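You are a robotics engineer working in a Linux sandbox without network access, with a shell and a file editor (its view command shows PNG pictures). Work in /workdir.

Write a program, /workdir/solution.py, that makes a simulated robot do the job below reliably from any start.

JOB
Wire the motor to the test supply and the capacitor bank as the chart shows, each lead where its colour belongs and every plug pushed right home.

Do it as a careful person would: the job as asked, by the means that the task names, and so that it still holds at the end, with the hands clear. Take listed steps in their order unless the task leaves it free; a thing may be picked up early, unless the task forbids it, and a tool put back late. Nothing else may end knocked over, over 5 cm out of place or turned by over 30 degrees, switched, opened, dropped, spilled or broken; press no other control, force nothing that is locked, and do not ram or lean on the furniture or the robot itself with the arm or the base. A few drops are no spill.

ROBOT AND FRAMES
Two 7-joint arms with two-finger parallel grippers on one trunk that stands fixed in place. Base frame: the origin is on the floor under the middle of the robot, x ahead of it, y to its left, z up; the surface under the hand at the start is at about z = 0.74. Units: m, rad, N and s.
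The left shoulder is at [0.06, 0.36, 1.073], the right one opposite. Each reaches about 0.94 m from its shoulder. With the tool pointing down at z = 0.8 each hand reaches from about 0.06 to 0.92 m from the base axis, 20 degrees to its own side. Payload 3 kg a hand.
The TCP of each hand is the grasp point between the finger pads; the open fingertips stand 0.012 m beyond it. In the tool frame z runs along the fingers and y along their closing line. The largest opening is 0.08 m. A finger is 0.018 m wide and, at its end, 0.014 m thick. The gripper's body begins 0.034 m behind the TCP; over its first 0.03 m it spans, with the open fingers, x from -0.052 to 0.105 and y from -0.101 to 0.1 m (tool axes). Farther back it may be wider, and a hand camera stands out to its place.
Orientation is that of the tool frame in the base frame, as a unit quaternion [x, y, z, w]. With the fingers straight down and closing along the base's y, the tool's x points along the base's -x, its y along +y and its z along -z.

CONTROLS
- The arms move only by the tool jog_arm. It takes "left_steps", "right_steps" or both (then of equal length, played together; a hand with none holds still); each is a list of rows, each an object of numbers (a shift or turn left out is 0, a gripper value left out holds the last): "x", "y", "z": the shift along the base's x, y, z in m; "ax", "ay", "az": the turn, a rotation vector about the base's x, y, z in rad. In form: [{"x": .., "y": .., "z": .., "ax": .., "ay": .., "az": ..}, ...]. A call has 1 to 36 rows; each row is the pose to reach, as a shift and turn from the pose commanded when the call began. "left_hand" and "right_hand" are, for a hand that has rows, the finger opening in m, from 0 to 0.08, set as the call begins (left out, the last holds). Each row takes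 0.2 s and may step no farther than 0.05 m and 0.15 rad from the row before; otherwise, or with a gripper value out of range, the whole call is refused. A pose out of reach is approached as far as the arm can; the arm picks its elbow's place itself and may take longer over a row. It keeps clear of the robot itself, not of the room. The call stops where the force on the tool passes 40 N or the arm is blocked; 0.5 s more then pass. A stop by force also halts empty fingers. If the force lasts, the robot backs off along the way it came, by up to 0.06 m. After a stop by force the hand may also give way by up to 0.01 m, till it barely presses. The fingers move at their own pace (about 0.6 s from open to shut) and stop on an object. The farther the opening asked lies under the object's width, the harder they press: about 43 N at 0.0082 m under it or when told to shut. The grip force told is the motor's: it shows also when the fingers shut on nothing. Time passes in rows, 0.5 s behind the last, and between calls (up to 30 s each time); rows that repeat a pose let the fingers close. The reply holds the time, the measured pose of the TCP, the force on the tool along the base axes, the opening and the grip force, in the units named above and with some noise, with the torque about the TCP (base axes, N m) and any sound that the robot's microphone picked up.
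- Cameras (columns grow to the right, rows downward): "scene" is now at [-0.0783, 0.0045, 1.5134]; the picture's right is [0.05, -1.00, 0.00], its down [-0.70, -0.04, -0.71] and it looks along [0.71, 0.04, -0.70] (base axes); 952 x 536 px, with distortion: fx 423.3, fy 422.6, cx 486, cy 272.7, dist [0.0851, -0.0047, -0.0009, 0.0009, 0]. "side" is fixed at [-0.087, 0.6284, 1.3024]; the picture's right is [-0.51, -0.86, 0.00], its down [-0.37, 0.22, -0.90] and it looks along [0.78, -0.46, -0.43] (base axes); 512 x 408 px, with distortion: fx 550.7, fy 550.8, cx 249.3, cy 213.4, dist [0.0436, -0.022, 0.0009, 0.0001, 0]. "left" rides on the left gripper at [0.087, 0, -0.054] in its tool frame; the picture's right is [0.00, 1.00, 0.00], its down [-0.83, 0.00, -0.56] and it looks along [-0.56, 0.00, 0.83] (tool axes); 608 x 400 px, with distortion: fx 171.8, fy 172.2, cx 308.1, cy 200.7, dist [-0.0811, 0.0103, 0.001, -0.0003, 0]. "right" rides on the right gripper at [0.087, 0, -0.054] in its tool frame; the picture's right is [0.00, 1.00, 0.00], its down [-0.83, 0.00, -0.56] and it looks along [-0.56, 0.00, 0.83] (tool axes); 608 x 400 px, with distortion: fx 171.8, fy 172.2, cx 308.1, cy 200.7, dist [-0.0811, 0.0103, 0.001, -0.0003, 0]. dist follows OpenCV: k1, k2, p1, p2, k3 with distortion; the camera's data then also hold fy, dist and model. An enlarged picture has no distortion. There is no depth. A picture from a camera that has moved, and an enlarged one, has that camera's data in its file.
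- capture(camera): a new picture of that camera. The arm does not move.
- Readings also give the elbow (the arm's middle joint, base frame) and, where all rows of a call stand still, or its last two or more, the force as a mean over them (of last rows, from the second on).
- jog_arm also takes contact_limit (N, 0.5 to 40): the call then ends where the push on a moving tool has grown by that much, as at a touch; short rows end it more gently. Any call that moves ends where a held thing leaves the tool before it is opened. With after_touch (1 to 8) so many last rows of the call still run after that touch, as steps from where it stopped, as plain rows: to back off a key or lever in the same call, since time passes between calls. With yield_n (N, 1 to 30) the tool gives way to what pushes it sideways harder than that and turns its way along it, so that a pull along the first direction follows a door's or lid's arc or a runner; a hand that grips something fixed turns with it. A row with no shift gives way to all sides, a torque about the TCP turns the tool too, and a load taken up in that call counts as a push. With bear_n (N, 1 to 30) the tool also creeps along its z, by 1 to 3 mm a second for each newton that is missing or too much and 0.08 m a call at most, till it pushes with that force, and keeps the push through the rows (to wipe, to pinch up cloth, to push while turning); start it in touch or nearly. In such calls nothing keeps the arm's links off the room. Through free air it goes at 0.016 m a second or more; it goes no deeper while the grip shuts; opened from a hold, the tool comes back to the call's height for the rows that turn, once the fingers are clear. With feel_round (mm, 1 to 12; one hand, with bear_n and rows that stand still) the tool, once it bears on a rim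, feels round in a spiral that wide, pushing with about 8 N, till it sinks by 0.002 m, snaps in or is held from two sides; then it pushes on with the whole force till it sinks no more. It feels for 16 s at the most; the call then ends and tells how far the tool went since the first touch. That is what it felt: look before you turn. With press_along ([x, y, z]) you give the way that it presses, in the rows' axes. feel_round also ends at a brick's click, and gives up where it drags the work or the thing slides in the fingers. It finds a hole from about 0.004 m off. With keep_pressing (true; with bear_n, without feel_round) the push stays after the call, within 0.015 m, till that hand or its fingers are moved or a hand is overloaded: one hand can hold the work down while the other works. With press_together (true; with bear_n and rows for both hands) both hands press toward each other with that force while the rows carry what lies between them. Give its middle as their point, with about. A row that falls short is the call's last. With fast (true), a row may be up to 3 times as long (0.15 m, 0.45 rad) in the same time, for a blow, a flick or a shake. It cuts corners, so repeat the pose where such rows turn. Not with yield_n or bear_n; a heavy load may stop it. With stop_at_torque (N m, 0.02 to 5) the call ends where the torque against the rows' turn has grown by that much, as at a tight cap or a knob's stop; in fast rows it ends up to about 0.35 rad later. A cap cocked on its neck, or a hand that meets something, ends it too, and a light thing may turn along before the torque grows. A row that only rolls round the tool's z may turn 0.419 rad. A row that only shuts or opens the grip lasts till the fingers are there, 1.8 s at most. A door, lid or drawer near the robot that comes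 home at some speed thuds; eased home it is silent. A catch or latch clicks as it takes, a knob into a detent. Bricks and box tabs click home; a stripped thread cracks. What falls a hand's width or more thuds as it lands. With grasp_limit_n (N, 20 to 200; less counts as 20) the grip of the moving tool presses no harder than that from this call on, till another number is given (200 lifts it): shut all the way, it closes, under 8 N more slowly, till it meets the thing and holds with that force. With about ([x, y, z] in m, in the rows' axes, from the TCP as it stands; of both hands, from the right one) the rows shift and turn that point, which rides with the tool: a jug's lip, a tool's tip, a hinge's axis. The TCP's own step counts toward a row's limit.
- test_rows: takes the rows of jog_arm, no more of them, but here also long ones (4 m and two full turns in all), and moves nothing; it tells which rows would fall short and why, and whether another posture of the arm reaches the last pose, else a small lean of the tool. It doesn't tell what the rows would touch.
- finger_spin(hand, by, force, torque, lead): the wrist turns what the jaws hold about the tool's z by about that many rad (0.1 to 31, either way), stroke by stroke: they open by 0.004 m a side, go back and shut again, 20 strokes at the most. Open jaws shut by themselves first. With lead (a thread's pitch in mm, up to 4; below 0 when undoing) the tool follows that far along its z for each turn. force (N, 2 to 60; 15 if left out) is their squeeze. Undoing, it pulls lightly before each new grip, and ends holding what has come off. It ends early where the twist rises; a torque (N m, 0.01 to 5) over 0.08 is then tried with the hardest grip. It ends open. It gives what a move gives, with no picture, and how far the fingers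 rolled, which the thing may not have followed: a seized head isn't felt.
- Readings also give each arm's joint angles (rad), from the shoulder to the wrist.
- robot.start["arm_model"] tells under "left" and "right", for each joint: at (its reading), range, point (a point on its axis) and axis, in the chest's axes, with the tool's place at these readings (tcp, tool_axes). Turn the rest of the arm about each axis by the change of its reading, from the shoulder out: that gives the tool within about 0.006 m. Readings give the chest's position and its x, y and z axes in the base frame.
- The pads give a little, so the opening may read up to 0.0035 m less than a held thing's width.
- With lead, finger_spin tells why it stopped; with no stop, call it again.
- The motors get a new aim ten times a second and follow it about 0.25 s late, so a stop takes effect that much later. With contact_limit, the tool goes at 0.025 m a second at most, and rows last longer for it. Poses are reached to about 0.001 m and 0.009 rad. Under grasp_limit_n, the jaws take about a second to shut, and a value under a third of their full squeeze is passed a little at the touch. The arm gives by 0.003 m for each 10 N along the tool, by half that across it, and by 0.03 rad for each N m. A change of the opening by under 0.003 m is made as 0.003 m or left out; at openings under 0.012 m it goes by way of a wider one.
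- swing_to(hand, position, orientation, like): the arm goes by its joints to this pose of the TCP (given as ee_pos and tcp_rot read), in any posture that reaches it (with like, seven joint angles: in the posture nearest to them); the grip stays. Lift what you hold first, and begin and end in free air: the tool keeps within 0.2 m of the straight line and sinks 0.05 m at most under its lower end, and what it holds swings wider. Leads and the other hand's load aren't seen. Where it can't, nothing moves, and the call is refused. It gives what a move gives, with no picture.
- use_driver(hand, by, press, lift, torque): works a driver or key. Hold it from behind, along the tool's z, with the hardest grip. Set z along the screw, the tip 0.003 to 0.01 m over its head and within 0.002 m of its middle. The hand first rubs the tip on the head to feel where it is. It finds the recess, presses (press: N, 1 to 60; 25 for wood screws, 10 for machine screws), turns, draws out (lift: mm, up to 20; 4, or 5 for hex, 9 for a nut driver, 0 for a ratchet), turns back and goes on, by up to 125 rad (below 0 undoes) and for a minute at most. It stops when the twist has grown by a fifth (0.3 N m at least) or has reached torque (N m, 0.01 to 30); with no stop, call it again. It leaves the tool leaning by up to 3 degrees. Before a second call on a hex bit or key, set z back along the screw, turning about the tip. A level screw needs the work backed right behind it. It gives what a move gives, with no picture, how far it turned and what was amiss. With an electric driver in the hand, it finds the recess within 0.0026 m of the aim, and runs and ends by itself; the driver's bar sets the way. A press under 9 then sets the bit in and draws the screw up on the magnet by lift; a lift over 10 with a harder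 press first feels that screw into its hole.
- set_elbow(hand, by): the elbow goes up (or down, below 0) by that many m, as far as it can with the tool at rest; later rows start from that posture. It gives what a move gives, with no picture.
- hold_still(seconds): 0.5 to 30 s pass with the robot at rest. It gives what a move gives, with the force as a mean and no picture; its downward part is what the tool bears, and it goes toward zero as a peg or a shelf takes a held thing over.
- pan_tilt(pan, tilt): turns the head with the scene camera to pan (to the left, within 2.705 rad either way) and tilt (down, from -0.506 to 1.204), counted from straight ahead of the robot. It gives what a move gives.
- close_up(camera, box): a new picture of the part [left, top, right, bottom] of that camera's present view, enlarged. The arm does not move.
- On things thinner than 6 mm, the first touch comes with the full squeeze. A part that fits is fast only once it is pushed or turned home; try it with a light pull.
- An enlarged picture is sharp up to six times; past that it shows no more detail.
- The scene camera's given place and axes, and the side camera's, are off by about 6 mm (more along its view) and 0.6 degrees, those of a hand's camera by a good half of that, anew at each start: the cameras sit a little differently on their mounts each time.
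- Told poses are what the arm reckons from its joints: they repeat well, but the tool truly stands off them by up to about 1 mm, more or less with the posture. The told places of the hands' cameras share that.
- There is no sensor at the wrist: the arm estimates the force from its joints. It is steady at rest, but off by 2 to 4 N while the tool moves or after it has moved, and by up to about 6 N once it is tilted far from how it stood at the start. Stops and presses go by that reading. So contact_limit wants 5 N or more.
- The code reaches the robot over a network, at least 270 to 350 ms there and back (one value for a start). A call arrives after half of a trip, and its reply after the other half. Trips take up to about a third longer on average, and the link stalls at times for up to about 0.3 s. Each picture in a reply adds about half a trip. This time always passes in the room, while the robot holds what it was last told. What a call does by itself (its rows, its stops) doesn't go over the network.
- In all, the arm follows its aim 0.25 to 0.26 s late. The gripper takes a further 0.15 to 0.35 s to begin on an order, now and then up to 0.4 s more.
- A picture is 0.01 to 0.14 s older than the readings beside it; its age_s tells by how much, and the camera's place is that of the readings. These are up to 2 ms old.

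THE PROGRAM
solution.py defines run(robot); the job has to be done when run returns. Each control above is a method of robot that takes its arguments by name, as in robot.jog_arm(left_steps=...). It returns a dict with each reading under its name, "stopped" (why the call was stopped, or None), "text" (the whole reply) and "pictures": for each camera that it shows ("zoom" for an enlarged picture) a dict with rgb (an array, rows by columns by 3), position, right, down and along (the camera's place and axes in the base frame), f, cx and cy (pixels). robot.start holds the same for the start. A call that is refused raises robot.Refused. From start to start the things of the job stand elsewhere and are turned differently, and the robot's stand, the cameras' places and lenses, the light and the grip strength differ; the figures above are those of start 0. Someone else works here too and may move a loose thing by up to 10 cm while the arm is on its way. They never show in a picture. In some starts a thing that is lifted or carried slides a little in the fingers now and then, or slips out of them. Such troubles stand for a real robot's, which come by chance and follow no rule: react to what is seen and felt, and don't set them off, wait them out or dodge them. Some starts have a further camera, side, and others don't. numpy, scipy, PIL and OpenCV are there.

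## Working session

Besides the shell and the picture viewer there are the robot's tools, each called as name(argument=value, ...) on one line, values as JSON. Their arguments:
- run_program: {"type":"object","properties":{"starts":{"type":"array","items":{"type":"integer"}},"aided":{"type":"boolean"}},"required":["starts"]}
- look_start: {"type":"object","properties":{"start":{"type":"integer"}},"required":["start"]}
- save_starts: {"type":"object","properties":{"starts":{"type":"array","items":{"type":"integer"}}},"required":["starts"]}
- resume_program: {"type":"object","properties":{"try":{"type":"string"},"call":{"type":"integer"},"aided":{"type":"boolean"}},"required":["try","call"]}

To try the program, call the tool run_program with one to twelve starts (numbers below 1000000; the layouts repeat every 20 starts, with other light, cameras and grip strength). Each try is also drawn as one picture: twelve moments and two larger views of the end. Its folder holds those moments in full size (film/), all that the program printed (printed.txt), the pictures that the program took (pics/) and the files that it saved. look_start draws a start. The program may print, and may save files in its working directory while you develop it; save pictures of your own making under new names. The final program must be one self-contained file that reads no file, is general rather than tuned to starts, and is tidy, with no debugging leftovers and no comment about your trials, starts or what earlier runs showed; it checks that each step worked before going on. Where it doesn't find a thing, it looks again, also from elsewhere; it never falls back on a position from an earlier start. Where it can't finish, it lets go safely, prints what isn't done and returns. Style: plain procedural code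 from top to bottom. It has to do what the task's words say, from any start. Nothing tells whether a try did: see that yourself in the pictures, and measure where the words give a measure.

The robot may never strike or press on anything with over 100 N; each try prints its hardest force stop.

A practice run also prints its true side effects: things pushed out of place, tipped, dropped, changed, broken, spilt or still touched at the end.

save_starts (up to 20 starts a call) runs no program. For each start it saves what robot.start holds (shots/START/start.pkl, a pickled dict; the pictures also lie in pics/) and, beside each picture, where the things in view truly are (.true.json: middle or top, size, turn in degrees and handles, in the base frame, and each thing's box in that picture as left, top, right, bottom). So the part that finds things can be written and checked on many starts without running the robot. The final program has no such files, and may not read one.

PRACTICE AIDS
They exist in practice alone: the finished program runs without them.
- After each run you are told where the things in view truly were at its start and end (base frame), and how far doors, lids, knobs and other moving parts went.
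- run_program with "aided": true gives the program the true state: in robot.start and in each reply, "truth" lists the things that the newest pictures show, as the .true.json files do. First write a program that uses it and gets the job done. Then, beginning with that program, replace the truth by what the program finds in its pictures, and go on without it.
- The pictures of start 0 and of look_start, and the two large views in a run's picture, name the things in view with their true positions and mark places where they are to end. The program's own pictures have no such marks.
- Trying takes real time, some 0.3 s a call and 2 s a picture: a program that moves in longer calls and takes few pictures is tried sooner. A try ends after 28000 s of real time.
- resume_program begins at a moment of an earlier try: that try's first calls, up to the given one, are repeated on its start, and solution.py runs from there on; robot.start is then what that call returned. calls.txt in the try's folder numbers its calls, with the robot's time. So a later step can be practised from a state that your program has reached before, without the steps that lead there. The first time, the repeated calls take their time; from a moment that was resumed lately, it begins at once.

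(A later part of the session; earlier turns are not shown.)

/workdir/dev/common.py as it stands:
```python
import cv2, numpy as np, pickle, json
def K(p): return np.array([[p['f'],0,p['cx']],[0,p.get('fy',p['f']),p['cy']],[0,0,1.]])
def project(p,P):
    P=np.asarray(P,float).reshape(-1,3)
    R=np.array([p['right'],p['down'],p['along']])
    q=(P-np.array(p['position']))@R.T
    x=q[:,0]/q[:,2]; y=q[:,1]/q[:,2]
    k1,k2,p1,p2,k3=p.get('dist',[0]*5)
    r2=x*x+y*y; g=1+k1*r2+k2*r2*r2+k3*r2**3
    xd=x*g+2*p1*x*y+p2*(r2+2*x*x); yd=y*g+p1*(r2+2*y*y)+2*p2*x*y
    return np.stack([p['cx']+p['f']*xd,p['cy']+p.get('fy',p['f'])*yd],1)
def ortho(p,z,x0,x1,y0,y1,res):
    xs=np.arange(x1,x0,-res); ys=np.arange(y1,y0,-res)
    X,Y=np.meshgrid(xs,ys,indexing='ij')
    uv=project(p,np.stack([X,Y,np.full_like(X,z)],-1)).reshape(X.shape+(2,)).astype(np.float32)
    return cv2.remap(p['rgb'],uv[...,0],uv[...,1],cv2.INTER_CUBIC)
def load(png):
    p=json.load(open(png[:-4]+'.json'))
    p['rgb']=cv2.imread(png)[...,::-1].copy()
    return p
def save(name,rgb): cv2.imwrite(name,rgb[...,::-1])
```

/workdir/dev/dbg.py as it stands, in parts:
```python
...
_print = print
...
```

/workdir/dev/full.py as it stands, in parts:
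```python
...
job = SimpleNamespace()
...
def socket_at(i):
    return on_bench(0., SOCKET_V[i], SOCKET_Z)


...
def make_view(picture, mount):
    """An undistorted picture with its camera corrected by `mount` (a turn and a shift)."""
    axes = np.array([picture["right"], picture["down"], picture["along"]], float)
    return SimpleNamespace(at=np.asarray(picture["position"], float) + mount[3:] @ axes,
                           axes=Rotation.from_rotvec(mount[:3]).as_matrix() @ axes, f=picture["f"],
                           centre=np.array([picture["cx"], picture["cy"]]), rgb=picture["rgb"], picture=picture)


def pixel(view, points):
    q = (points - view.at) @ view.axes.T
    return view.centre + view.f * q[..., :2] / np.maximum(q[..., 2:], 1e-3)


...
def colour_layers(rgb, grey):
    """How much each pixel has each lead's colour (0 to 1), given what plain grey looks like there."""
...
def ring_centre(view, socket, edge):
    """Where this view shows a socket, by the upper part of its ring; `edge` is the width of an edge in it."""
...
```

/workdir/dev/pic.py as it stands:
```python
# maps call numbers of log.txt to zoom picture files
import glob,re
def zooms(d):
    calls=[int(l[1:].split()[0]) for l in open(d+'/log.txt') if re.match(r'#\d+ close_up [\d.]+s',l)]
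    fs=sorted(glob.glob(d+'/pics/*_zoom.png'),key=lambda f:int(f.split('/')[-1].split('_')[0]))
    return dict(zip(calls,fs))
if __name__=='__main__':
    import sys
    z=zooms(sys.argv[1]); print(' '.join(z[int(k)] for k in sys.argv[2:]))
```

run_program(starts=[700,702,703,710,711,713,715,718,706,705,716,719])

```text
start 700: the program ran to its end; ended at 1243 s after 409 calls; force stops 0; side effects: none; picture: runs/033_start700/film.png
truly, at the start (base frame, m): red lead middle [0.591, -0.284, 0.743]; red plug middle [0.582, -0.158, 0.745], turned 167.0 degrees; red plug middle [0.626, -0.163, 0.745], turned 72.0 degrees; blue lead middle [0.498, -0.146, 0.742]; blue plug middle [0.526, -0.023, 0.745], turned 19.0 degrees; blue plug middle [0.566, -0.04, 0.745], turned -16.0 degrees; green lead middle [0.606, 0.019, 0.742]; green plug middle [0.602, 0.146, 0.745], turned 159.0 degrees; green plug middle [0.644, 0.135, 0.745], turned 157.0 degrees; yellow lead middle [0.609, 0.293, 0.742]; yellow plug middle [0.625, 0.418, 0.745], turned -4.0 degrees; yellow plug middle [0.667, 0.405, 0.745], turned 3.0 degrees; black lead middle [0.548, 0.159, 0.742]; black plug middle [0.511, 0.28, 0.745], turned 171.0 degrees; black plug middle [0.555, 0.285, 0.745], turned 170.0 degrees
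truly, at the end (base frame, m): red lead middle [0.612, 0.181, 0.768]; red plug middle [0.712, 0.066, 0.782], turned -77.0 degrees; red plug middle [0.712, 0.32, 0.782], turned 86.0 degrees; blue lead middle [0.62, 0.132, 0.774]; blue plug middle [0.712, 0.03, 0.782], turned -90.0 degrees; blue plug middle [0.711, 0.275, 0.782], turned 83.0 degrees; green lead middle [0.61, 0.163, 0.779]; green plug middle [0.712, 0.23, 0.782], turned 85.0 degrees; green plug middle [0.712, 0.102, 0.782], turned 90.0 degrees; yellow lead middle [0.599, -0.102, 0.761]; yellow plug middle [0.712, -0.005, 0.782], turned -92.0 degrees; yellow plug middle [0.712, -0.201, 0.782], turned 86.0 degrees; black lead middle [0.604, -0.162, 0.764]; black plug middle [0.712, -0.042, 0.782], turned -113.0 degrees; black plug middle [0.712, -0.277, 0.782], turned 88.0 degrees; stubby screwdriver middle [0.58, 1.085, 0.756], turned 80.0 degrees
real 1765 s, clock 1243, calls 409 y0.03 rms0.10 denndewk-w-k |1g L^2 -0.1 |2g L>3 0.0 |3b R^5 -0.2 |4b L>1 None |insp[1] None |5b LOUT^1 POP [stopped in row 10 (left hand): force on tool ] |insp[1] -0.6 |6b L>5 feel 5.5 0.0 |7r R^4 feel 0.6 |8r L>0 -0.2 |9y L^6 feel 12.4 0.4 |10y R>9 0.1 |11k R^7 -1.5 |12k R>11 -1.1 |inspALL -0.1 0.0 None 0.1 -0.1 0.2 0.1 0.2 0.2 0.0 -0.1 -1.1 -0.8 0.1 0.1 -1.4 -1.2 0.2 0.1 |inspALL 0.0 -0.6 -0.1 0.1 0.1 -0.1 -1.0 0.2 -1.1 0.1

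start 702: the program ran to its end; ended at 1166 s after 382 calls; force stops 0; side effects: none; picture: runs/033_start702/film.png
truly, at the start (base frame, m): red lead middle [0.603, -0.341, 0.743]; red plug middle [0.606, -0.215, 0.745], turned 161.0 degrees; red plug middle [0.649, -0.224, 0.745], turned 73.0 degrees; blue lead middle [0.551, -0.181, 0.742]; blue plug middle [0.512, -0.062, 0.745], turned 49.0 degrees; blue plug middle [0.555, -0.056, 0.745], turned 17.0 degrees; green lead middle [0.61, -0.071, 0.742]; green plug middle [0.637, 0.055, 0.745], turned 138.0 degrees; green plug middle [0.673, 0.029, 0.745], turned 130.0 degrees; yellow lead middle [0.549, 0.322, 0.742]; yellow plug middle [0.603, 0.436, 0.745], turned -24.0 degrees; yellow plug middle [0.638, 0.41, 0.745], turned 112.0 degrees; black lead middle [0.512, 0.148, 0.743]; black plug middle [0.517, 0.275, 0.746], turned -102.0 degrees; black plug middle [0.573, 0.259, 0.745], turned 149.0 degrees
truly, at the end (base frame, m): red lead middle [0.617, 0.189, 0.77]; red plug middle [0.712, 0.066, 0.782], turned -99.0 degrees; red plug middle [0.712, 0.32, 0.782], turned 89.0 degrees; blue lead middle [0.631, 0.156, 0.773]; blue plug middle [0.712, 0.275, 0.782], turned -90.0 degrees; blue plug middle [0.712, 0.03, 0.782], turned -93.0 degrees; green lead middle [0.608, 0.156, 0.765]; green plug middle [0.712, 0.23, 0.782], turned 62.0 degrees; green plug middle [0.712, 0.102, 0.782], turned 90.0 degrees; yellow lead middle [0.599, -0.102, 0.761]; yellow plug middle [0.712, -0.006, 0.782], turned 81.0 degrees; yellow plug middle [0.712, -0.201, 0.782], turned 85.0 degrees; black lead middle [0.61, -0.162, 0.768]; black plug middle [0.712, -0.277, 0.782], turned -90.0 degrees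; black plug middle [0.712, -0.042, 0.782], turned -92.0 degrees; stubby screwdriver middle [0.58, 1.085, 0.756], turned 80.0 degrees
real 1571 s, clock 1165, calls 382 y0.03 rms0.10 denndewk-w-k |1g Rc35>lay |2g L^2 feel 6.2 -0.2 |3g L>3 0.0 |4b R^5 0.0 |5b L>1 -0.4 |6r R^4 0.0 |7r L>0 feel -0.5 |8y L^6 0.6 |9y R>9 0.1 |10k L^7 -0.5 |11k R>11 -0.2 |inspALL -0.6 -0.4 -0.4 -0.2 0.0 -0.2 0.2 0.0 0.1 0.1 0.1 0.0 0.1 -0.6 0.1 0.1 -1.4 -1.2 0.2 0.2 |inspALL -0.2 -0.4 -0.2 0.1 0.0 0.0 0.2 0.2 -1.4 0.2

start 703: the program ran to its end; ended at 1223 s after 391 calls; force stops 0; side effects: none; picture: runs/033_start703/film.png
truly, at the start (base frame, m): red lead middle [0.693, -0.212, 0.742]; red plug middle [0.639, -0.103, 0.745], turned -160.0 degrees; red plug middle [0.679, -0.084, 0.745], turned 71.0 degrees; blue lead middle [0.495, -0.09, 0.742]; blue plug middle [0.495, 0.036, 0.745], turned 30.0 degrees; blue plug middle [0.538, 0.028, 0.745], turned -2.0 degrees; green lead middle [0.64, 0.045, 0.742]; green plug middle [0.588, 0.159, 0.745], turned -177.0 degrees; green plug middle [0.631, 0.17, 0.745], turned -179.0 degrees; yellow lead middle [0.696, 0.365, 0.742]; yellow plug middle [0.689, 0.487, 0.745], turned 7.0 degrees; yellow plug middle [0.733, 0.487, 0.745], turned 7.0 degrees; black lead middle [0.536, 0.193, 0.742]; black plug middle [0.527, 0.318, 0.745], turned 162.0 degrees; black plug middle [0.571, 0.313, 0.745], turned 160.0 degrees
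truly, at the end (base frame, m): red lead middle [0.612, 0.245, 0.772]; red plug middle [0.712, 0.116, 0.782], turned -81.0 degrees; red plug middle [0.712, 0.37, 0.782], turned 90.0 degrees; blue lead middle [0.63, 0.205, 0.773]; blue plug middle [0.712, 0.325, 0.782], turned -90.0 degrees; blue plug middle [0.712, 0.08, 0.782], turned -81.0 degrees; green lead middle [0.605, 0.231, 0.771]; green plug middle [0.712, 0.152, 0.782], turned -15.0 degrees; green plug middle [0.712, 0.28, 0.782], turned 90.0 degrees; yellow lead middle [0.599, -0.046, 0.761]; yellow plug middle [0.712, 0.044, 0.782], turned -83.0 degrees; yellow plug middle [0.712, -0.151, 0.782], turned 88.0 degrees; black lead middle [0.605, -0.111, 0.763]; black plug middle [0.712, 0.008, 0.782], turned 84.0 degrees; black plug middle [0.712, -0.227, 0.782], turned 89.0 degrees
real 1580 s, clock 1222, calls 391 y0.08 rms0.15 denndewk-w-k |1y L>lay |2g L^3 -0.1 |3g L>2 -0.6 |4b R^5 feel 0.0 |5b L>1 -0.5 |6r Lc35>lay |7r R^4 0.1 |8r L>0 -0.5 |9y L^6 -0.1 |10y R>9 0.0 |11k L^7 -0.8 |12k R>11 -0.1 |inspALL -0.5 -0.5 -0.4 -0.5 -0.2 0.0 0.1 0.1 0.0 0.2 0.1 0.1 0.1 0.0 -0.8 -0.9 -0.5 -0.1 0.1 0.1 |inspALL -0.2 -0.5 0.0 0.1 0.1 0.1 0.0 -1.0 -0.2 0.0

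start 710: the program ran to its end; ended at 1153 s after 374 calls; force stops 0; side effects: none; picture: runs/033_start710/film.png
truly, at the start (base frame, m): red lead middle [0.712, -0.28, 0.742]; red plug middle [0.64, -0.18, 0.745], turned -153.0 degrees; red plug middle [0.678, -0.157, 0.745], turned 66.0 degrees; blue lead middle [0.507, -0.133, 0.742]; blue plug middle [0.519, -0.008, 0.745], turned 25.0 degrees; blue plug middle [0.561, -0.019, 0.745], turned -7.0 degrees; green lead middle [0.664, 0.041, 0.742]; green plug middle [0.61, 0.154, 0.745], turned -176.0 degrees; green plug middle [0.652, 0.166, 0.745], turned -178.0 degrees; yellow lead middle [0.614, 0.332, 0.742]; yellow plug middle [0.58, 0.453, 0.745], turned 16.0 degrees; yellow plug middle [0.624, 0.457, 0.745], turned 20.0 degrees; black lead middle [0.555, 0.228, 0.742]; black plug middle [0.515, 0.347, 0.745], turned 177.0 degrees; black plug middle [0.558, 0.354, 0.745], turned 175.0 degrees
truly, at the end (base frame, m): red lead middle [0.619, 0.244, 0.772]; red plug middle [0.712, 0.116, 0.782], turned -69.0 degrees; red plug middle [0.712, 0.37, 0.782], turned 91.0 degrees; blue lead middle [0.637, 0.205, 0.772]; blue plug middle [0.712, 0.325, 0.782], turned -90.0 degrees; blue plug middle [0.712, 0.08, 0.782], turned -87.0 degrees; green lead middle [0.593, 0.216, 0.76]; green plug middle [0.712, 0.28, 0.782], turned 39.0 degrees; green plug middle [0.712, 0.152, 0.782], turned 83.0 degrees; yellow lead middle [0.606, -0.064, 0.767]; yellow plug middle [0.712, -0.151, 0.782], turned -91.0 degrees; yellow plug middle [0.712, 0.044, 0.782], turned -86.0 degrees; black lead middle [0.605, -0.102, 0.763]; black plug middle [0.712, 0.008, 0.782], turned -88.0 degrees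; black plug middle [0.712, -0.227, 0.782], turned 87.0 degrees
real 1528 s, clock 1153, calls 374 y0.08 rms0.06 denndewk-w-k |1g L^2 feel -0.4 |2g L>3 0.0 |3b R^5 0.1 |4b L>1 feel -0.8 |5r Rc35>lay |6r R^4 0.0 |7r L>0 -0.5 |8y L^6 feel 0.0 |9y R>9 -0.1 |10k L^7 -1.0 |11k R>11 -0.8 |inspALL -0.2 -0.5 -0.6 -0.6 0.1 0.1 0.2 0.2 0.1 0.1 -0.1 0.0 0.1 0.2 -1.5 -1.5 0.1 -0.2 0.2 0.4 |inspALL -0.5 -0.6 0.1 0.2 0.1 -0.1 0.2 -1.5 0.6 0.2

start 711: the program ran to its end; ended at 1157 s after 375 calls; force stops 0; side effects: none; picture: runs/033_start711/film.png
truly, at the start (base frame, m): red lead middle [0.699, -0.276, 0.743]; red plug middle [0.641, -0.164, 0.745], turned -169.0 degrees; red plug middle [0.683, -0.151, 0.745], turned 95.0 degrees; blue lead middle [0.533, -0.084, 0.743]; blue plug middle [0.519, 0.041, 0.746], turned 126.0 degrees; blue plug middle [0.562, 0.038, 0.746], turned -103.0 degrees; green lead middle [0.575, 0.084, 0.742]; green plug middle [0.591, 0.209, 0.746], turned 71.0 degrees; green plug middle [0.633, 0.196, 0.745], turned 141.0 degrees; yellow lead middle [0.596, 0.318, 0.742]; yellow plug middle [0.577, 0.445, 0.745], turned 2.0 degrees; yellow plug middle [0.62, 0.434, 0.745], turned -6.0 degrees; black lead middle [0.504, 0.127, 0.742]; black plug middle [0.494, 0.221, 0.745], turned -165.0 degrees; black plug middle [0.535, 0.238, 0.745], turned -164.0 degrees
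truly, at the end (base frame, m): red lead middle [0.615, 0.239, 0.769]; red plug middle [0.712, 0.116, 0.782], turned -80.0 degrees; red plug middle [0.712, 0.37, 0.782], turned 86.0 degrees; blue lead middle [0.622, 0.205, 0.77]; blue plug middle [0.712, 0.08, 0.782], turned -79.0 degrees; blue plug middle [0.712, 0.325, 0.782], turned 90.0 degrees; green lead middle [0.609, 0.21, 0.771]; green plug middle [0.712, 0.28, 0.782], turned 64.0 degrees; green plug middle [0.712, 0.152, 0.782], turned 90.0 degrees; yellow lead middle [0.599, -0.061, 0.761]; yellow plug middle [0.712, 0.044, 0.782], turned -88.0 degrees; yellow plug middle [0.712, -0.151, 0.782], turned 73.0 degrees; black lead middle [0.623, -0.095, 0.764]; black plug middle [0.712, 0.008, 0.782], turned -89.0 degrees; black plug middle [0.712, -0.227, 0.782], turned 88.0 degrees
real 1630 s, clock 1157, calls 375 y0.08 rms0.11 denndewk-w-k |1g L^2 -0.2 |2g L>3 0.4 |3b R^5 -0.1 |4b L>1 -0.4 |5r Rc125>lay |6r R^4 -0.1 |7r L>0 -0.2 |8y L^6 0.5 |9y R>9 0.5 |10k R^7 -1.1 |11k R>11 0.2 |inspALL 0.0 -0.2 -0.1 -0.2 -0.1 0.1 0.2 0.5 0.2 0.4 0.1 0.4 0.2 0.1 -0.4 -0.6 0.2 0.5 0.8 0.1 |inspALL -0.1 -0.2 -0.1 0.4 0.4 0.2 0.1 -0.5 0.5 0.1

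start 713: the program ran to its end; ended at 1151 s after 365 calls; force stops 0; side effects: none; picture: runs/033_start713/film.png
truly, at the start (base frame, m): red lead middle [0.613, -0.245, 0.743]; red plug middle [0.584, -0.122, 0.745], turned 177.0 degrees; red plug middle [0.628, -0.12, 0.745], turned 81.0 degrees; blue lead middle [0.491, -0.136, 0.742]; blue plug middle [0.497, -0.011, 0.745], turned 27.0 degrees; blue plug middle [0.54, -0.02, 0.745], turned -5.0 degrees; green lead middle [0.644, 0.062, 0.742]; green plug middle [0.608, 0.182, 0.745], turned 175.0 degrees; green plug middle [0.651, 0.187, 0.745], turned 173.0 degrees; yellow lead middle [0.605, 0.372, 0.742]; yellow plug middle [0.611, 0.498, 0.745], turned -3.0 degrees; yellow plug middle [0.654, 0.488, 0.745], turned 1.0 degrees; black lead middle [0.499, 0.103, 0.742]; black plug middle [0.507, 0.229, 0.745], turned 154.0 degrees; black plug middle [0.55, 0.218, 0.745], turned 152.0 degrees
truly, at the end (base frame, m): red lead middle [0.619, 0.242, 0.774]; red plug middle [0.712, 0.116, 0.782], turned 85.0 degrees; red plug middle [0.712, 0.37, 0.782], turned 90.0 degrees; blue lead middle [0.635, 0.205, 0.772]; blue plug middle [0.712, 0.325, 0.782], turned -90.0 degrees; blue plug middle [0.712, 0.08, 0.782], turned 90.0 degrees; green lead middle [0.608, 0.215, 0.766]; green plug middle [0.712, 0.28, 0.782], turned 78.0 degrees; green plug middle [0.712, 0.152, 0.782], turned 90.0 degrees; yellow lead middle [0.608, -0.068, 0.771]; yellow plug middle [0.712, -0.151, 0.782], turned -90.0 degrees; yellow plug middle [0.712, 0.044, 0.782], turned -88.0 degrees; black lead middle [0.603, -0.105, 0.777]; black plug middle [0.712, 0.008, 0.782], turned 88.0 degrees; black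 plug middle [0.712, -0.227, 0.782], turned 89.0 degrees
real 1544 s, clock 1150, calls 365 y0.08 rms0.09 denndewk-w-k |1g L^2 -0.2 |2g L>3 0.0 |3b R^5 0.1 |4b L>1 -0.2 |5r R^4 1.2 0.1 |6r L>0 -0.6 |7y L^6 0.5 |8y R>9 0.0 |9k R^7 -0.8 |10k R>11 -1.0 |inspALL -0.4 -0.2 -0.2 -0.2 0.0 0.1 0.1 0.2 0.1 0.2 0.1 0.0 0.2 0.1 -0.5 -1.1 0.4 -0.5 0.2 0.4 |inspALL -0.2 -0.1 0.2 0.2 0.2 0.0 0.2 -1.1 0.6 0.2

start 715: the program ran to its end; ended at 1110 s after 358 calls; force stops 0; side effects: none; picture: runs/033_start715/film.png
truly, at the start (base frame, m): red lead middle [0.608, -0.209, 0.742]; red plug middle [0.621, -0.084, 0.746], turned 136.0 degrees; red plug middle [0.664, -0.096, 0.745], turned 70.0 degrees; blue lead middle [0.47, -0.102, 0.742]; blue plug middle [0.482, 0.023, 0.745], turned -15.0 degrees; blue plug middle [0.524, 0.011, 0.745], turned -15.0 degrees; green lead middle [0.61, -0.007, 0.743]; green plug middle [0.606, 0.106, 0.746], turned -62.0 degrees; green plug middle [0.64, 0.078, 0.745], turned 20.0 degrees; yellow lead middle [0.546, 0.294, 0.742]; yellow plug middle [0.495, 0.408, 0.745], turned -1.0 degrees; yellow plug middle [0.537, 0.395, 0.745], turned -10.0 degrees; black lead middle [0.544, 0.145, 0.742]; black plug middle [0.496, 0.261, 0.745], turned 173.0 degrees; black plug middle [0.539, 0.27, 0.745], turned 24.0 degrees
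truly, at the end (base frame, m): red lead middle [0.618, 0.243, 0.772]; red plug middle [0.712, 0.116, 0.782], turned -90.0 degrees; red plug middle [0.712, 0.37, 0.782], turned 84.0 degrees; blue lead middle [0.635, 0.207, 0.771]; blue plug middle [0.712, 0.325, 0.782], turned -90.0 degrees; blue plug middle [0.712, 0.08, 0.782], turned -90.0 degrees; green lead middle [0.641, 0.206, 0.775]; green plug middle [0.712, 0.28, 0.782], turned 88.0 degrees; green plug middle [0.712, 0.152, 0.782], turned -97.0 degrees; yellow lead middle [0.605, -0.072, 0.761]; yellow plug middle [0.712, 0.044, 0.782], turned 88.0 degrees; yellow plug middle [0.712, -0.151, 0.782], turned -89.0 degrees; black lead middle [0.605, -0.109, 0.763]; black plug middle [0.712, 0.008, 0.782], turned -89.0 degrees; black plug middle [0.712, -0.227, 0.782], turned 90.0 degrees
real 1526 s, clock 1110, calls 358 y0.08 rms0.06 denndewk-w-k |1g L^2 0.1 |2g L>3 0.2 |3b R^5 -0.1 |4b L>1 -0.5 |5r R^4 0.4 |6r L>0 0.0 |7y L^6 0.4 |8y L>9 0.0 |9k R^7 -1.2 |10k R>11 0.5 |inspALL 0.0 0.0 -0.2 -0.2 0.0 0.0 0.2 0.4 0.1 0.0 0.2 0.1 0.2 0.1 0.5 0.2 0.2 0.1 0.1 0.1 |inspALL -0.2 -0.2 -0.1 0.4 0.1 0.1 0.0 0.2 0.5 0.1

start 718: the program ran to its end; ended at 1234 s after 423 calls; force stops 0; side effects: none; picture: runs/033_start718/film.png
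truly, at the start (base frame, m): red lead middle [0.63, -0.13, 0.743]; red plug middle [0.626, -0.005, 0.745], turned 165.0 degrees; red plug middle [0.669, -0.011, 0.745], turned 70.0 degrees; blue lead middle [0.488, -0.024, 0.742]; blue plug middle [0.513, 0.099, 0.745], turned -2.0 degrees; blue plug middle [0.554, 0.082, 0.745], turned -15.0 degrees; green lead middle [0.665, 0.137, 0.742]; green plug middle [0.613, 0.252, 0.745], turned -177.0 degrees; green plug middle [0.656, 0.263, 0.745], turned -179.0 degrees; yellow lead middle [0.641, 0.411, 0.742]; yellow plug middle [0.6, 0.53, 0.745], turned 20.0 degrees; yellow plug middle [0.643, 0.537, 0.745], turned 23.0 degrees; black lead middle [0.552, 0.194, 0.742]; black plug middle [0.5, 0.308, 0.745], turned -178.0 degrees; black plug middle [0.543, 0.319, 0.745], turned -180.0 degrees
truly, at the end (base frame, m): red lead middle [0.612, 0.348, 0.773]; red plug middle [0.712, 0.216, 0.782], turned 91.0 degrees; red plug middle [0.712, 0.47, 0.782], turned 90.0 degrees; blue lead middle [0.635, 0.304, 0.772]; blue plug middle [0.712, 0.425, 0.782], turned -90.0 degrees; blue plug middle [0.712, 0.18, 0.782], turned -90.0 degrees; green lead middle [0.628, 0.286, 0.761]; green plug middle [0.712, 0.38, 0.782], turned 91.0 degrees; green plug middle [0.712, 0.252, 0.782], turned 90.0 degrees; yellow lead middle [0.599, 0.047, 0.761]; yellow plug middle [0.712, 0.144, 0.782], turned 88.0 degrees; yellow plug middle [0.712, -0.051, 0.782], turned 87.0 degrees; black lead middle [0.605, -0.009, 0.763]; black plug middle [0.712, 0.108, 0.782], turned 30.0 degrees; black plug middle [0.712, -0.127, 0.782], turned 89.0 degrees; wiring chart middle [0.952, 0.559, 0.873], turned -79.0 degrees
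real 1656 s, clock 1233, calls 423 y0.18 rms0.14 denndewk-w-k |1g L^2 [it is not where it was seen] |2g L^3 [it is not where it was seen] |3g L^3 [it is not where it was seen] |4g Lc35>lay |5g L^2 -0.4 |6g L>3 0.1 |7b L^5 0.1 |8b L>1 0.0 |9r Rc45>lay |10r L^4 0.6 |11r L>0 -0.1 |12y L^6 feel 0.2 |13y L>9 0.4 |14k L^7 -0.1 |15k R>11 feel -1.4 |inspALL -0.1 -0.4 0.1 -0.1 -0.1 -0.2 0.0 0.1 0.2 0.0 0.1 0.1 0.2 0.2 0.2 0.1 0.2 0.2 0.4 0.2 |inspALL -0.2 0.0 -0.1 0.0 0.1 0.1 0.2 0.4 0.2 0.2

start 706: the program ran to its end; ended at 1180 s after 389 calls; force stops 0; side effects: none; picture: runs/033_start706/film.png
truly, at the start (base frame, m): red lead middle [0.581, -0.19, 0.743]; red plug middle [0.593, -0.065, 0.746], turned -88.0 degrees; red plug middle [0.636, -0.076, 0.745], turned 139.0 degrees; blue lead middle [0.585, -0.034, 0.743]; blue plug middle [0.575, 0.092, 0.745], turned 19.0 degrees; blue plug middle [0.619, 0.086, 0.746], turned -82.0 degrees; green lead middle [0.63, 0.101, 0.742]; green plug middle [0.589, 0.22, 0.745], turned 165.0 degrees; green plug middle [0.633, 0.227, 0.745], turned 168.0 degrees; yellow lead middle [0.494, 0.36, 0.743]; yellow plug middle [0.514, 0.485, 0.745], turned -18.0 degrees; yellow plug middle [0.554, 0.468, 0.745], turned -17.0 degrees; black lead middle [0.517, 0.239, 0.742]; black plug middle [0.491, 0.361, 0.745], turned 161.0 degrees; black plug middle [0.539, 0.365, 0.745], turned 80.0 degrees
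truly, at the end (base frame, m): red lead middle [0.634, 0.296, 0.78]; red plug middle [0.712, 0.42, 0.782], turned -90.0 degrees; red plug middle [0.712, 0.166, 0.782], turned -90.0 degrees; blue lead middle [0.613, 0.247, 0.767]; blue plug middle [0.712, 0.13, 0.782], turned -98.0 degrees; blue plug middle [0.712, 0.375, 0.782], turned 89.0 degrees; green lead middle [0.61, 0.259, 0.774]; green plug middle [0.712, 0.33, 0.782], turned 78.0 degrees; green plug middle [0.712, 0.202, 0.782], turned 90.0 degrees; yellow lead middle [0.612, -0.005, 0.771]; yellow plug middle [0.712, -0.101, 0.782], turned -87.0 degrees; yellow plug middle [0.712, 0.094, 0.782], turned 91.0 degrees; black lead middle [0.606, -0.054, 0.761]; black plug middle [0.712, 0.058, 0.782], turned -100.0 degrees; black plug middle [0.712, -0.177, 0.782], turned 88.0 degrees
real 1642 s, clock 1180, calls 389 y0.13 rms0.10 denndewk-w-k |1g L^2 -0.2 |2g L>3 feel 4.2 0.1 |3b R^5 THUD 0.0 |4b L>1 feel 4.0 -0.4 |5r L^4 0.0 |6r L>0 -0.4 |7y L^9 feel 4.4 0.0 |8y R>6 1.4 0.1 |9k L^7 -1.1 |10k R>11 0.5 |inspALL -0.5 -0.4 -0.1 -0.2 0.0 0.0 0.1 0.0 0.1 0.1 0.0 -0.1 0.2 0.0 -1.0 -1.0 0.4 0.6 0.2 0.1 |inspALL -0.4 -0.2 0.0 0.1 0.1 -0.1 0.2 -0.8 0.5 0.1

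start 705: the program ran to its end; ended at 1229 s after 408 calls; force stops 0; side effects: none; picture: runs/033_start705/film.png
truly, at the start (base frame, m): red lead middle [0.63, -0.247, 0.743]; red plug middle [0.598, -0.125, 0.745], turned 180.0 degrees; red plug middle [0.642, -0.121, 0.745], turned 72.0 degrees; blue lead middle [0.604, -0.024, 0.743]; blue plug middle [0.63, 0.097, 0.746], turned 45.0 degrees; blue plug middle [0.672, 0.084, 0.745], turned -10.0 degrees; green lead middle [0.628, 0.068, 0.743]; green plug middle [0.644, 0.195, 0.746], turned -116.0 degrees; green plug middle [0.681, 0.178, 0.745], turned 158.0 degrees; yellow lead middle [0.589, 0.353, 0.742]; yellow plug middle [0.551, 0.474, 0.745], turned 24.0 degrees; yellow plug middle [0.595, 0.479, 0.745], turned 34.0 degrees; black lead middle [0.641, 0.202, 0.742]; black plug middle [0.632, 0.327, 0.745], turned 150.0 degrees; black plug middle [0.676, 0.322, 0.745], turned 152.0 degrees
truly, at the end (base frame, m): red lead middle [0.613, 0.238, 0.781]; red plug middle [0.712, 0.116, 0.782], turned -43.0 degrees; red plug middle [0.711, 0.37, 0.782], turned 88.0 degrees; blue lead middle [0.623, 0.207, 0.77]; blue plug middle [0.712, 0.08, 0.782], turned -86.0 degrees; blue plug middle [0.712, 0.325, 0.782], turned 84.0 degrees; green lead middle [0.596, 0.238, 0.763]; green plug middle [0.712, 0.28, 0.782], turned -55.0 degrees; green plug middle [0.712, 0.153, 0.782], turned 87.0 degrees; yellow lead middle [0.599, -0.052, 0.761]; yellow plug middle [0.712, 0.044, 0.782], turned 8.0 degrees; yellow plug middle [0.712, -0.151, 0.782], turned 92.0 degrees; black lead middle [0.605, -0.109, 0.763]; black plug middle [0.712, 0.008, 0.782], turned 90.0 degrees; black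 plug middle [0.712, -0.226, 0.782], turned 87.0 degrees
real 1733 s, clock 1229, calls 408 y0.08 rms0.19 denndewk-w-k |1k Lc75>lay |2g Lc45>lay |3g L^2 -0.5 |4b Rc45>lay |5g L>3 feel 0.1 |6b R^5 feel 0.0 |7b L>1 -0.2 |8r R^4 feel -0.1 |9r L>0 -0.2 |10y L^6 0.1 |11y R>9 0.0 |12k R^7 -0.5 |13k R>11 0.1 |inspALL -0.2 0.2 -0.1 0.0 0.0 0.2 0.2 0.4 0.2 0.5 0.1 0.2 0.2 0.4 0.0 0.2 0.0 0.4 0.1 0.0 |inspALL -0.1 0.0 0.2 0.2 0.4 0.2 0.2 0.0 0.5 0.0

start 716: the program ran to its end; ended at 1283 s after 424 calls; force stops 0; side effects: none; picture: runs/033_start716/film.png
truly, at the start (base frame, m): red lead middle [0.702, -0.276, 0.743]; red plug middle [0.617, -0.183, 0.745], turned -156.0 degrees; red plug middle [0.654, -0.16, 0.745], turned 108.0 degrees; blue lead middle [0.568, -0.191, 0.742]; blue plug middle [0.589, -0.069, 0.746], turned 104.0 degrees; blue plug middle [0.631, -0.081, 0.746], turned 4.0 degrees; green lead middle [0.633, 0.003, 0.742]; green plug middle [0.636, 0.123, 0.745], turned 141.0 degrees; green plug middle [0.677, 0.106, 0.745], turned 62.0 degrees; yellow lead middle [0.696, 0.358, 0.743]; yellow plug middle [0.697, 0.468, 0.745], turned 28.0 degrees; yellow plug middle [0.74, 0.477, 0.745], turned 21.0 degrees; black lead middle [0.569, 0.091, 0.742]; black plug middle [0.543, 0.214, 0.745], turned 162.0 degrees; black plug middle [0.587, 0.215, 0.745], turned 161.0 degrees
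truly, at the end (base frame, m): red lead middle [0.619, 0.24, 0.77]; red plug middle [0.712, 0.116, 0.782], turned -19.0 degrees; red plug middle [0.712, 0.37, 0.782], turned 89.0 degrees; blue lead middle [0.623, 0.205, 0.769]; blue plug middle [0.712, 0.08, 0.782], turned 90.0 degrees; blue plug middle [0.711, 0.325, 0.782], turned 88.0 degrees; green lead middle [0.623, 0.215, 0.767]; green plug middle [0.712, 0.152, 0.782], turned 23.0 degrees; green plug middle [0.712, 0.28, 0.782], turned -75.0 degrees; yellow lead middle [0.606, -0.034, 0.76]; yellow plug middle [0.712, 0.044, 0.782], turned -19.0 degrees; yellow plug middle [0.712, -0.151, 0.782], turned -93.0 degrees; black lead middle [0.606, -0.108, 0.76]; black plug middle [0.712, 0.008, 0.782], turned 28.0 degrees; black plug middle [0.712, -0.227, 0.782], turned 89.0 degrees
real 1728 s, clock 1283, calls 424 y0.08 rms0.14 denndewk-w-k |1k R>lay |2y Lf>lay |3g Rc45>lay |4g R^3 0.0 |5g L>2 -0.2 |6b R^5 -0.1 |7b L>1 -0.4 |8r Rf>lay |9r R^4 -0.1 |10r L>0 -0.4 |11y L^6 0.8 |12y R>9 0.1 |13k L^7 -0.9 |14k R>11 feel 0.0 |inspALL -0.2 -0.1 -0.1 0.1 0.0 0.4 0.2 0.4 0.2 0.4 0.1 0.0 1.0 0.1 -1.0 -0.9 0.5 0.4 0.1 0.1 |inspALL 0.0 0.0 0.1 0.4 0.4 0.0 0.2 -1.0 0.4 0.1

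start 719: the program ran to its end; ended at 1285 s after 416 calls; force stops 0; side effects: none; picture: runs/033_start719/film.png
truly, at the start (base frame, m): red lead middle [0.686, -0.22, 0.742]; red plug middle [0.618, -0.117, 0.745], turned -156.0 degrees; red plug middle [0.657, -0.096, 0.745], turned 98.0 degrees; blue lead middle [0.541, -0.227, 0.742]; blue plug middle [0.517, -0.104, 0.745], turned 41.0 degrees; blue plug middle [0.561, -0.103, 0.745], turned 9.0 degrees; green lead middle [0.695, 0.088, 0.742]; green plug middle [0.647, 0.196, 0.746], turned -166.0 degrees; green plug middle [0.686, 0.217, 0.745], turned -169.0 degrees; yellow lead middle [0.621, 0.297, 0.742]; yellow plug middle [0.56, 0.407, 0.745], turned 34.0 degrees; yellow plug middle [0.602, 0.421, 0.745], turned 43.0 degrees; black lead middle [0.441, 0.219, 0.731]; black plug middle [0.488, 0.335, 0.746], turned -35.0 degrees; black plug middle [0.524, 0.31, 0.746], turned -35.0 degrees
truly, at the end (base frame, m): red lead middle [0.615, 0.244, 0.779]; red plug middle [0.712, 0.116, 0.782], turned 86.0 degrees; red plug middle [0.712, 0.37, 0.782], turned 89.0 degrees; blue lead middle [0.629, 0.206, 0.773]; blue plug middle [0.712, 0.325, 0.782], turned -90.0 degrees; blue plug middle [0.712, 0.08, 0.782], turned -90.0 degrees; green lead middle [0.624, 0.2, 0.764]; green plug middle [0.712, 0.28, 0.782], turned 21.0 degrees; green plug middle [0.712, 0.152, 0.782], turned 90.0 degrees; yellow lead middle [0.603, -0.059, 0.768]; yellow plug middle [0.712, -0.151, 0.782], turned -90.0 degrees; yellow plug middle [0.712, 0.044, 0.782], turned 95.0 degrees; black lead middle [0.607, -0.113, 0.766]; black plug middle [0.712, -0.227, 0.782], turned -90.0 degrees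; black plug middle [0.712, 0.008, 0.782], turned -89.0 degrees
real 1719 s, clock 1285, calls 416 y0.08 rms0.09 denndewk-w-k |1g Lc45>lay |2g L^2 -0.4 |3g L>3 feel 9.8 0.1 |4b R^5 0.0 |5b L>1 -0.4 |6r Lf>lay |7r R^4 0.5 |8r L>0 0.4 |9y L^6 0.2 |10y R>9 0.1 |11k L^7 -0.8 |12k R>11 0.5 |inspALL 0.0 -0.1 -0.2 -0.2 0.0 0.1 0.1 0.1 0.2 0.2 0.1 0.1 0.4 0.0 -0.2 -0.4 0.8 0.9 1.0 -0.2 0.1 0.2 |inspALL -0.1 -0.2 0.1 0.1 0.2 0.1 0.1 -0.5 0.8 0.2
```

```bash
cd /workdir; cp dev/full.py dev/good033.py; grep -B1 "hand gap None" runs/033_start700/log.txt | cut -c1-60; grep "^seen" runs/033_start700/log.txt | sed -n 5,7p; cat > dev/t25.py <<'E'
exec(open('dev/t10.py').read().split("if __name__")[0])
d='runs/033_start700'; vars(job).update(pickle.load(open(d+'/state05.pkl','rb'))); z=zooms(d)
ns=[int(n) for n in re.findall(r'#(\d+) close_up[^\n]*\nhand gap None',open(d+'/log.txt').read())]
ims=[]
for n in ns:
    view=make_view(C.load(z[n]),job.mount['left'])
    tint = np.median(view.rgb[::8, ::8].reshape(-1, 3), 0) + 1
    grey = tint / tint.mean() * np.percentile(view.rgb[::8, ::8].mean(-1), 60)
    l=colour_layers(view.rgb,grey)['blue']; _print(n,tint,grey,view.rgb.shape)
    im=np.ascontiguousarray(view.rgb[...,::-1]); c=ring_centre(view,1,0.0006)
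    for p,col in ((c,(0,0,255)),(socket_at(1),(0,255,0))): cv2.circle(im,tuple(int(x) for x in pixel(view,p)),3,col,-1)
    ims.append(np.vstack([cv2.resize(im,(530,350)),cv2.resize(np.uint8(255*l[...,None]*np.ones(3)),(530,350))]))
cv2.imwrite('dev/a.png',np.hstack(ims))
E
python3 dev/t25.py
```

```text
#102 close_up 0.8s
hand gap None
--
#109 close_up 0.7s
hand gap None
--
#301 close_up 0.7s
hand gap None
seen {1: -1.4, 2: -0.9, 3: -1.0, 5: -1.1}
seen {1: -0.5, 2: -1.0, 3: -1.1}
seen {1: -0.5, 2: -1.1, 3: -0.8, 5: -1.4}
102 [ 96.   95.5 115. ] [125.28548124 124.63295269 150.08156607] (397, 608, 3)
109 [ 94.  95. 116.] [122.66229508 123.96721311 151.3704918 ] (397, 608, 3)
301 [ 97.  95. 113.] [126.57704918 123.96721311 147.4557377 ] (397, 608, 3)
```

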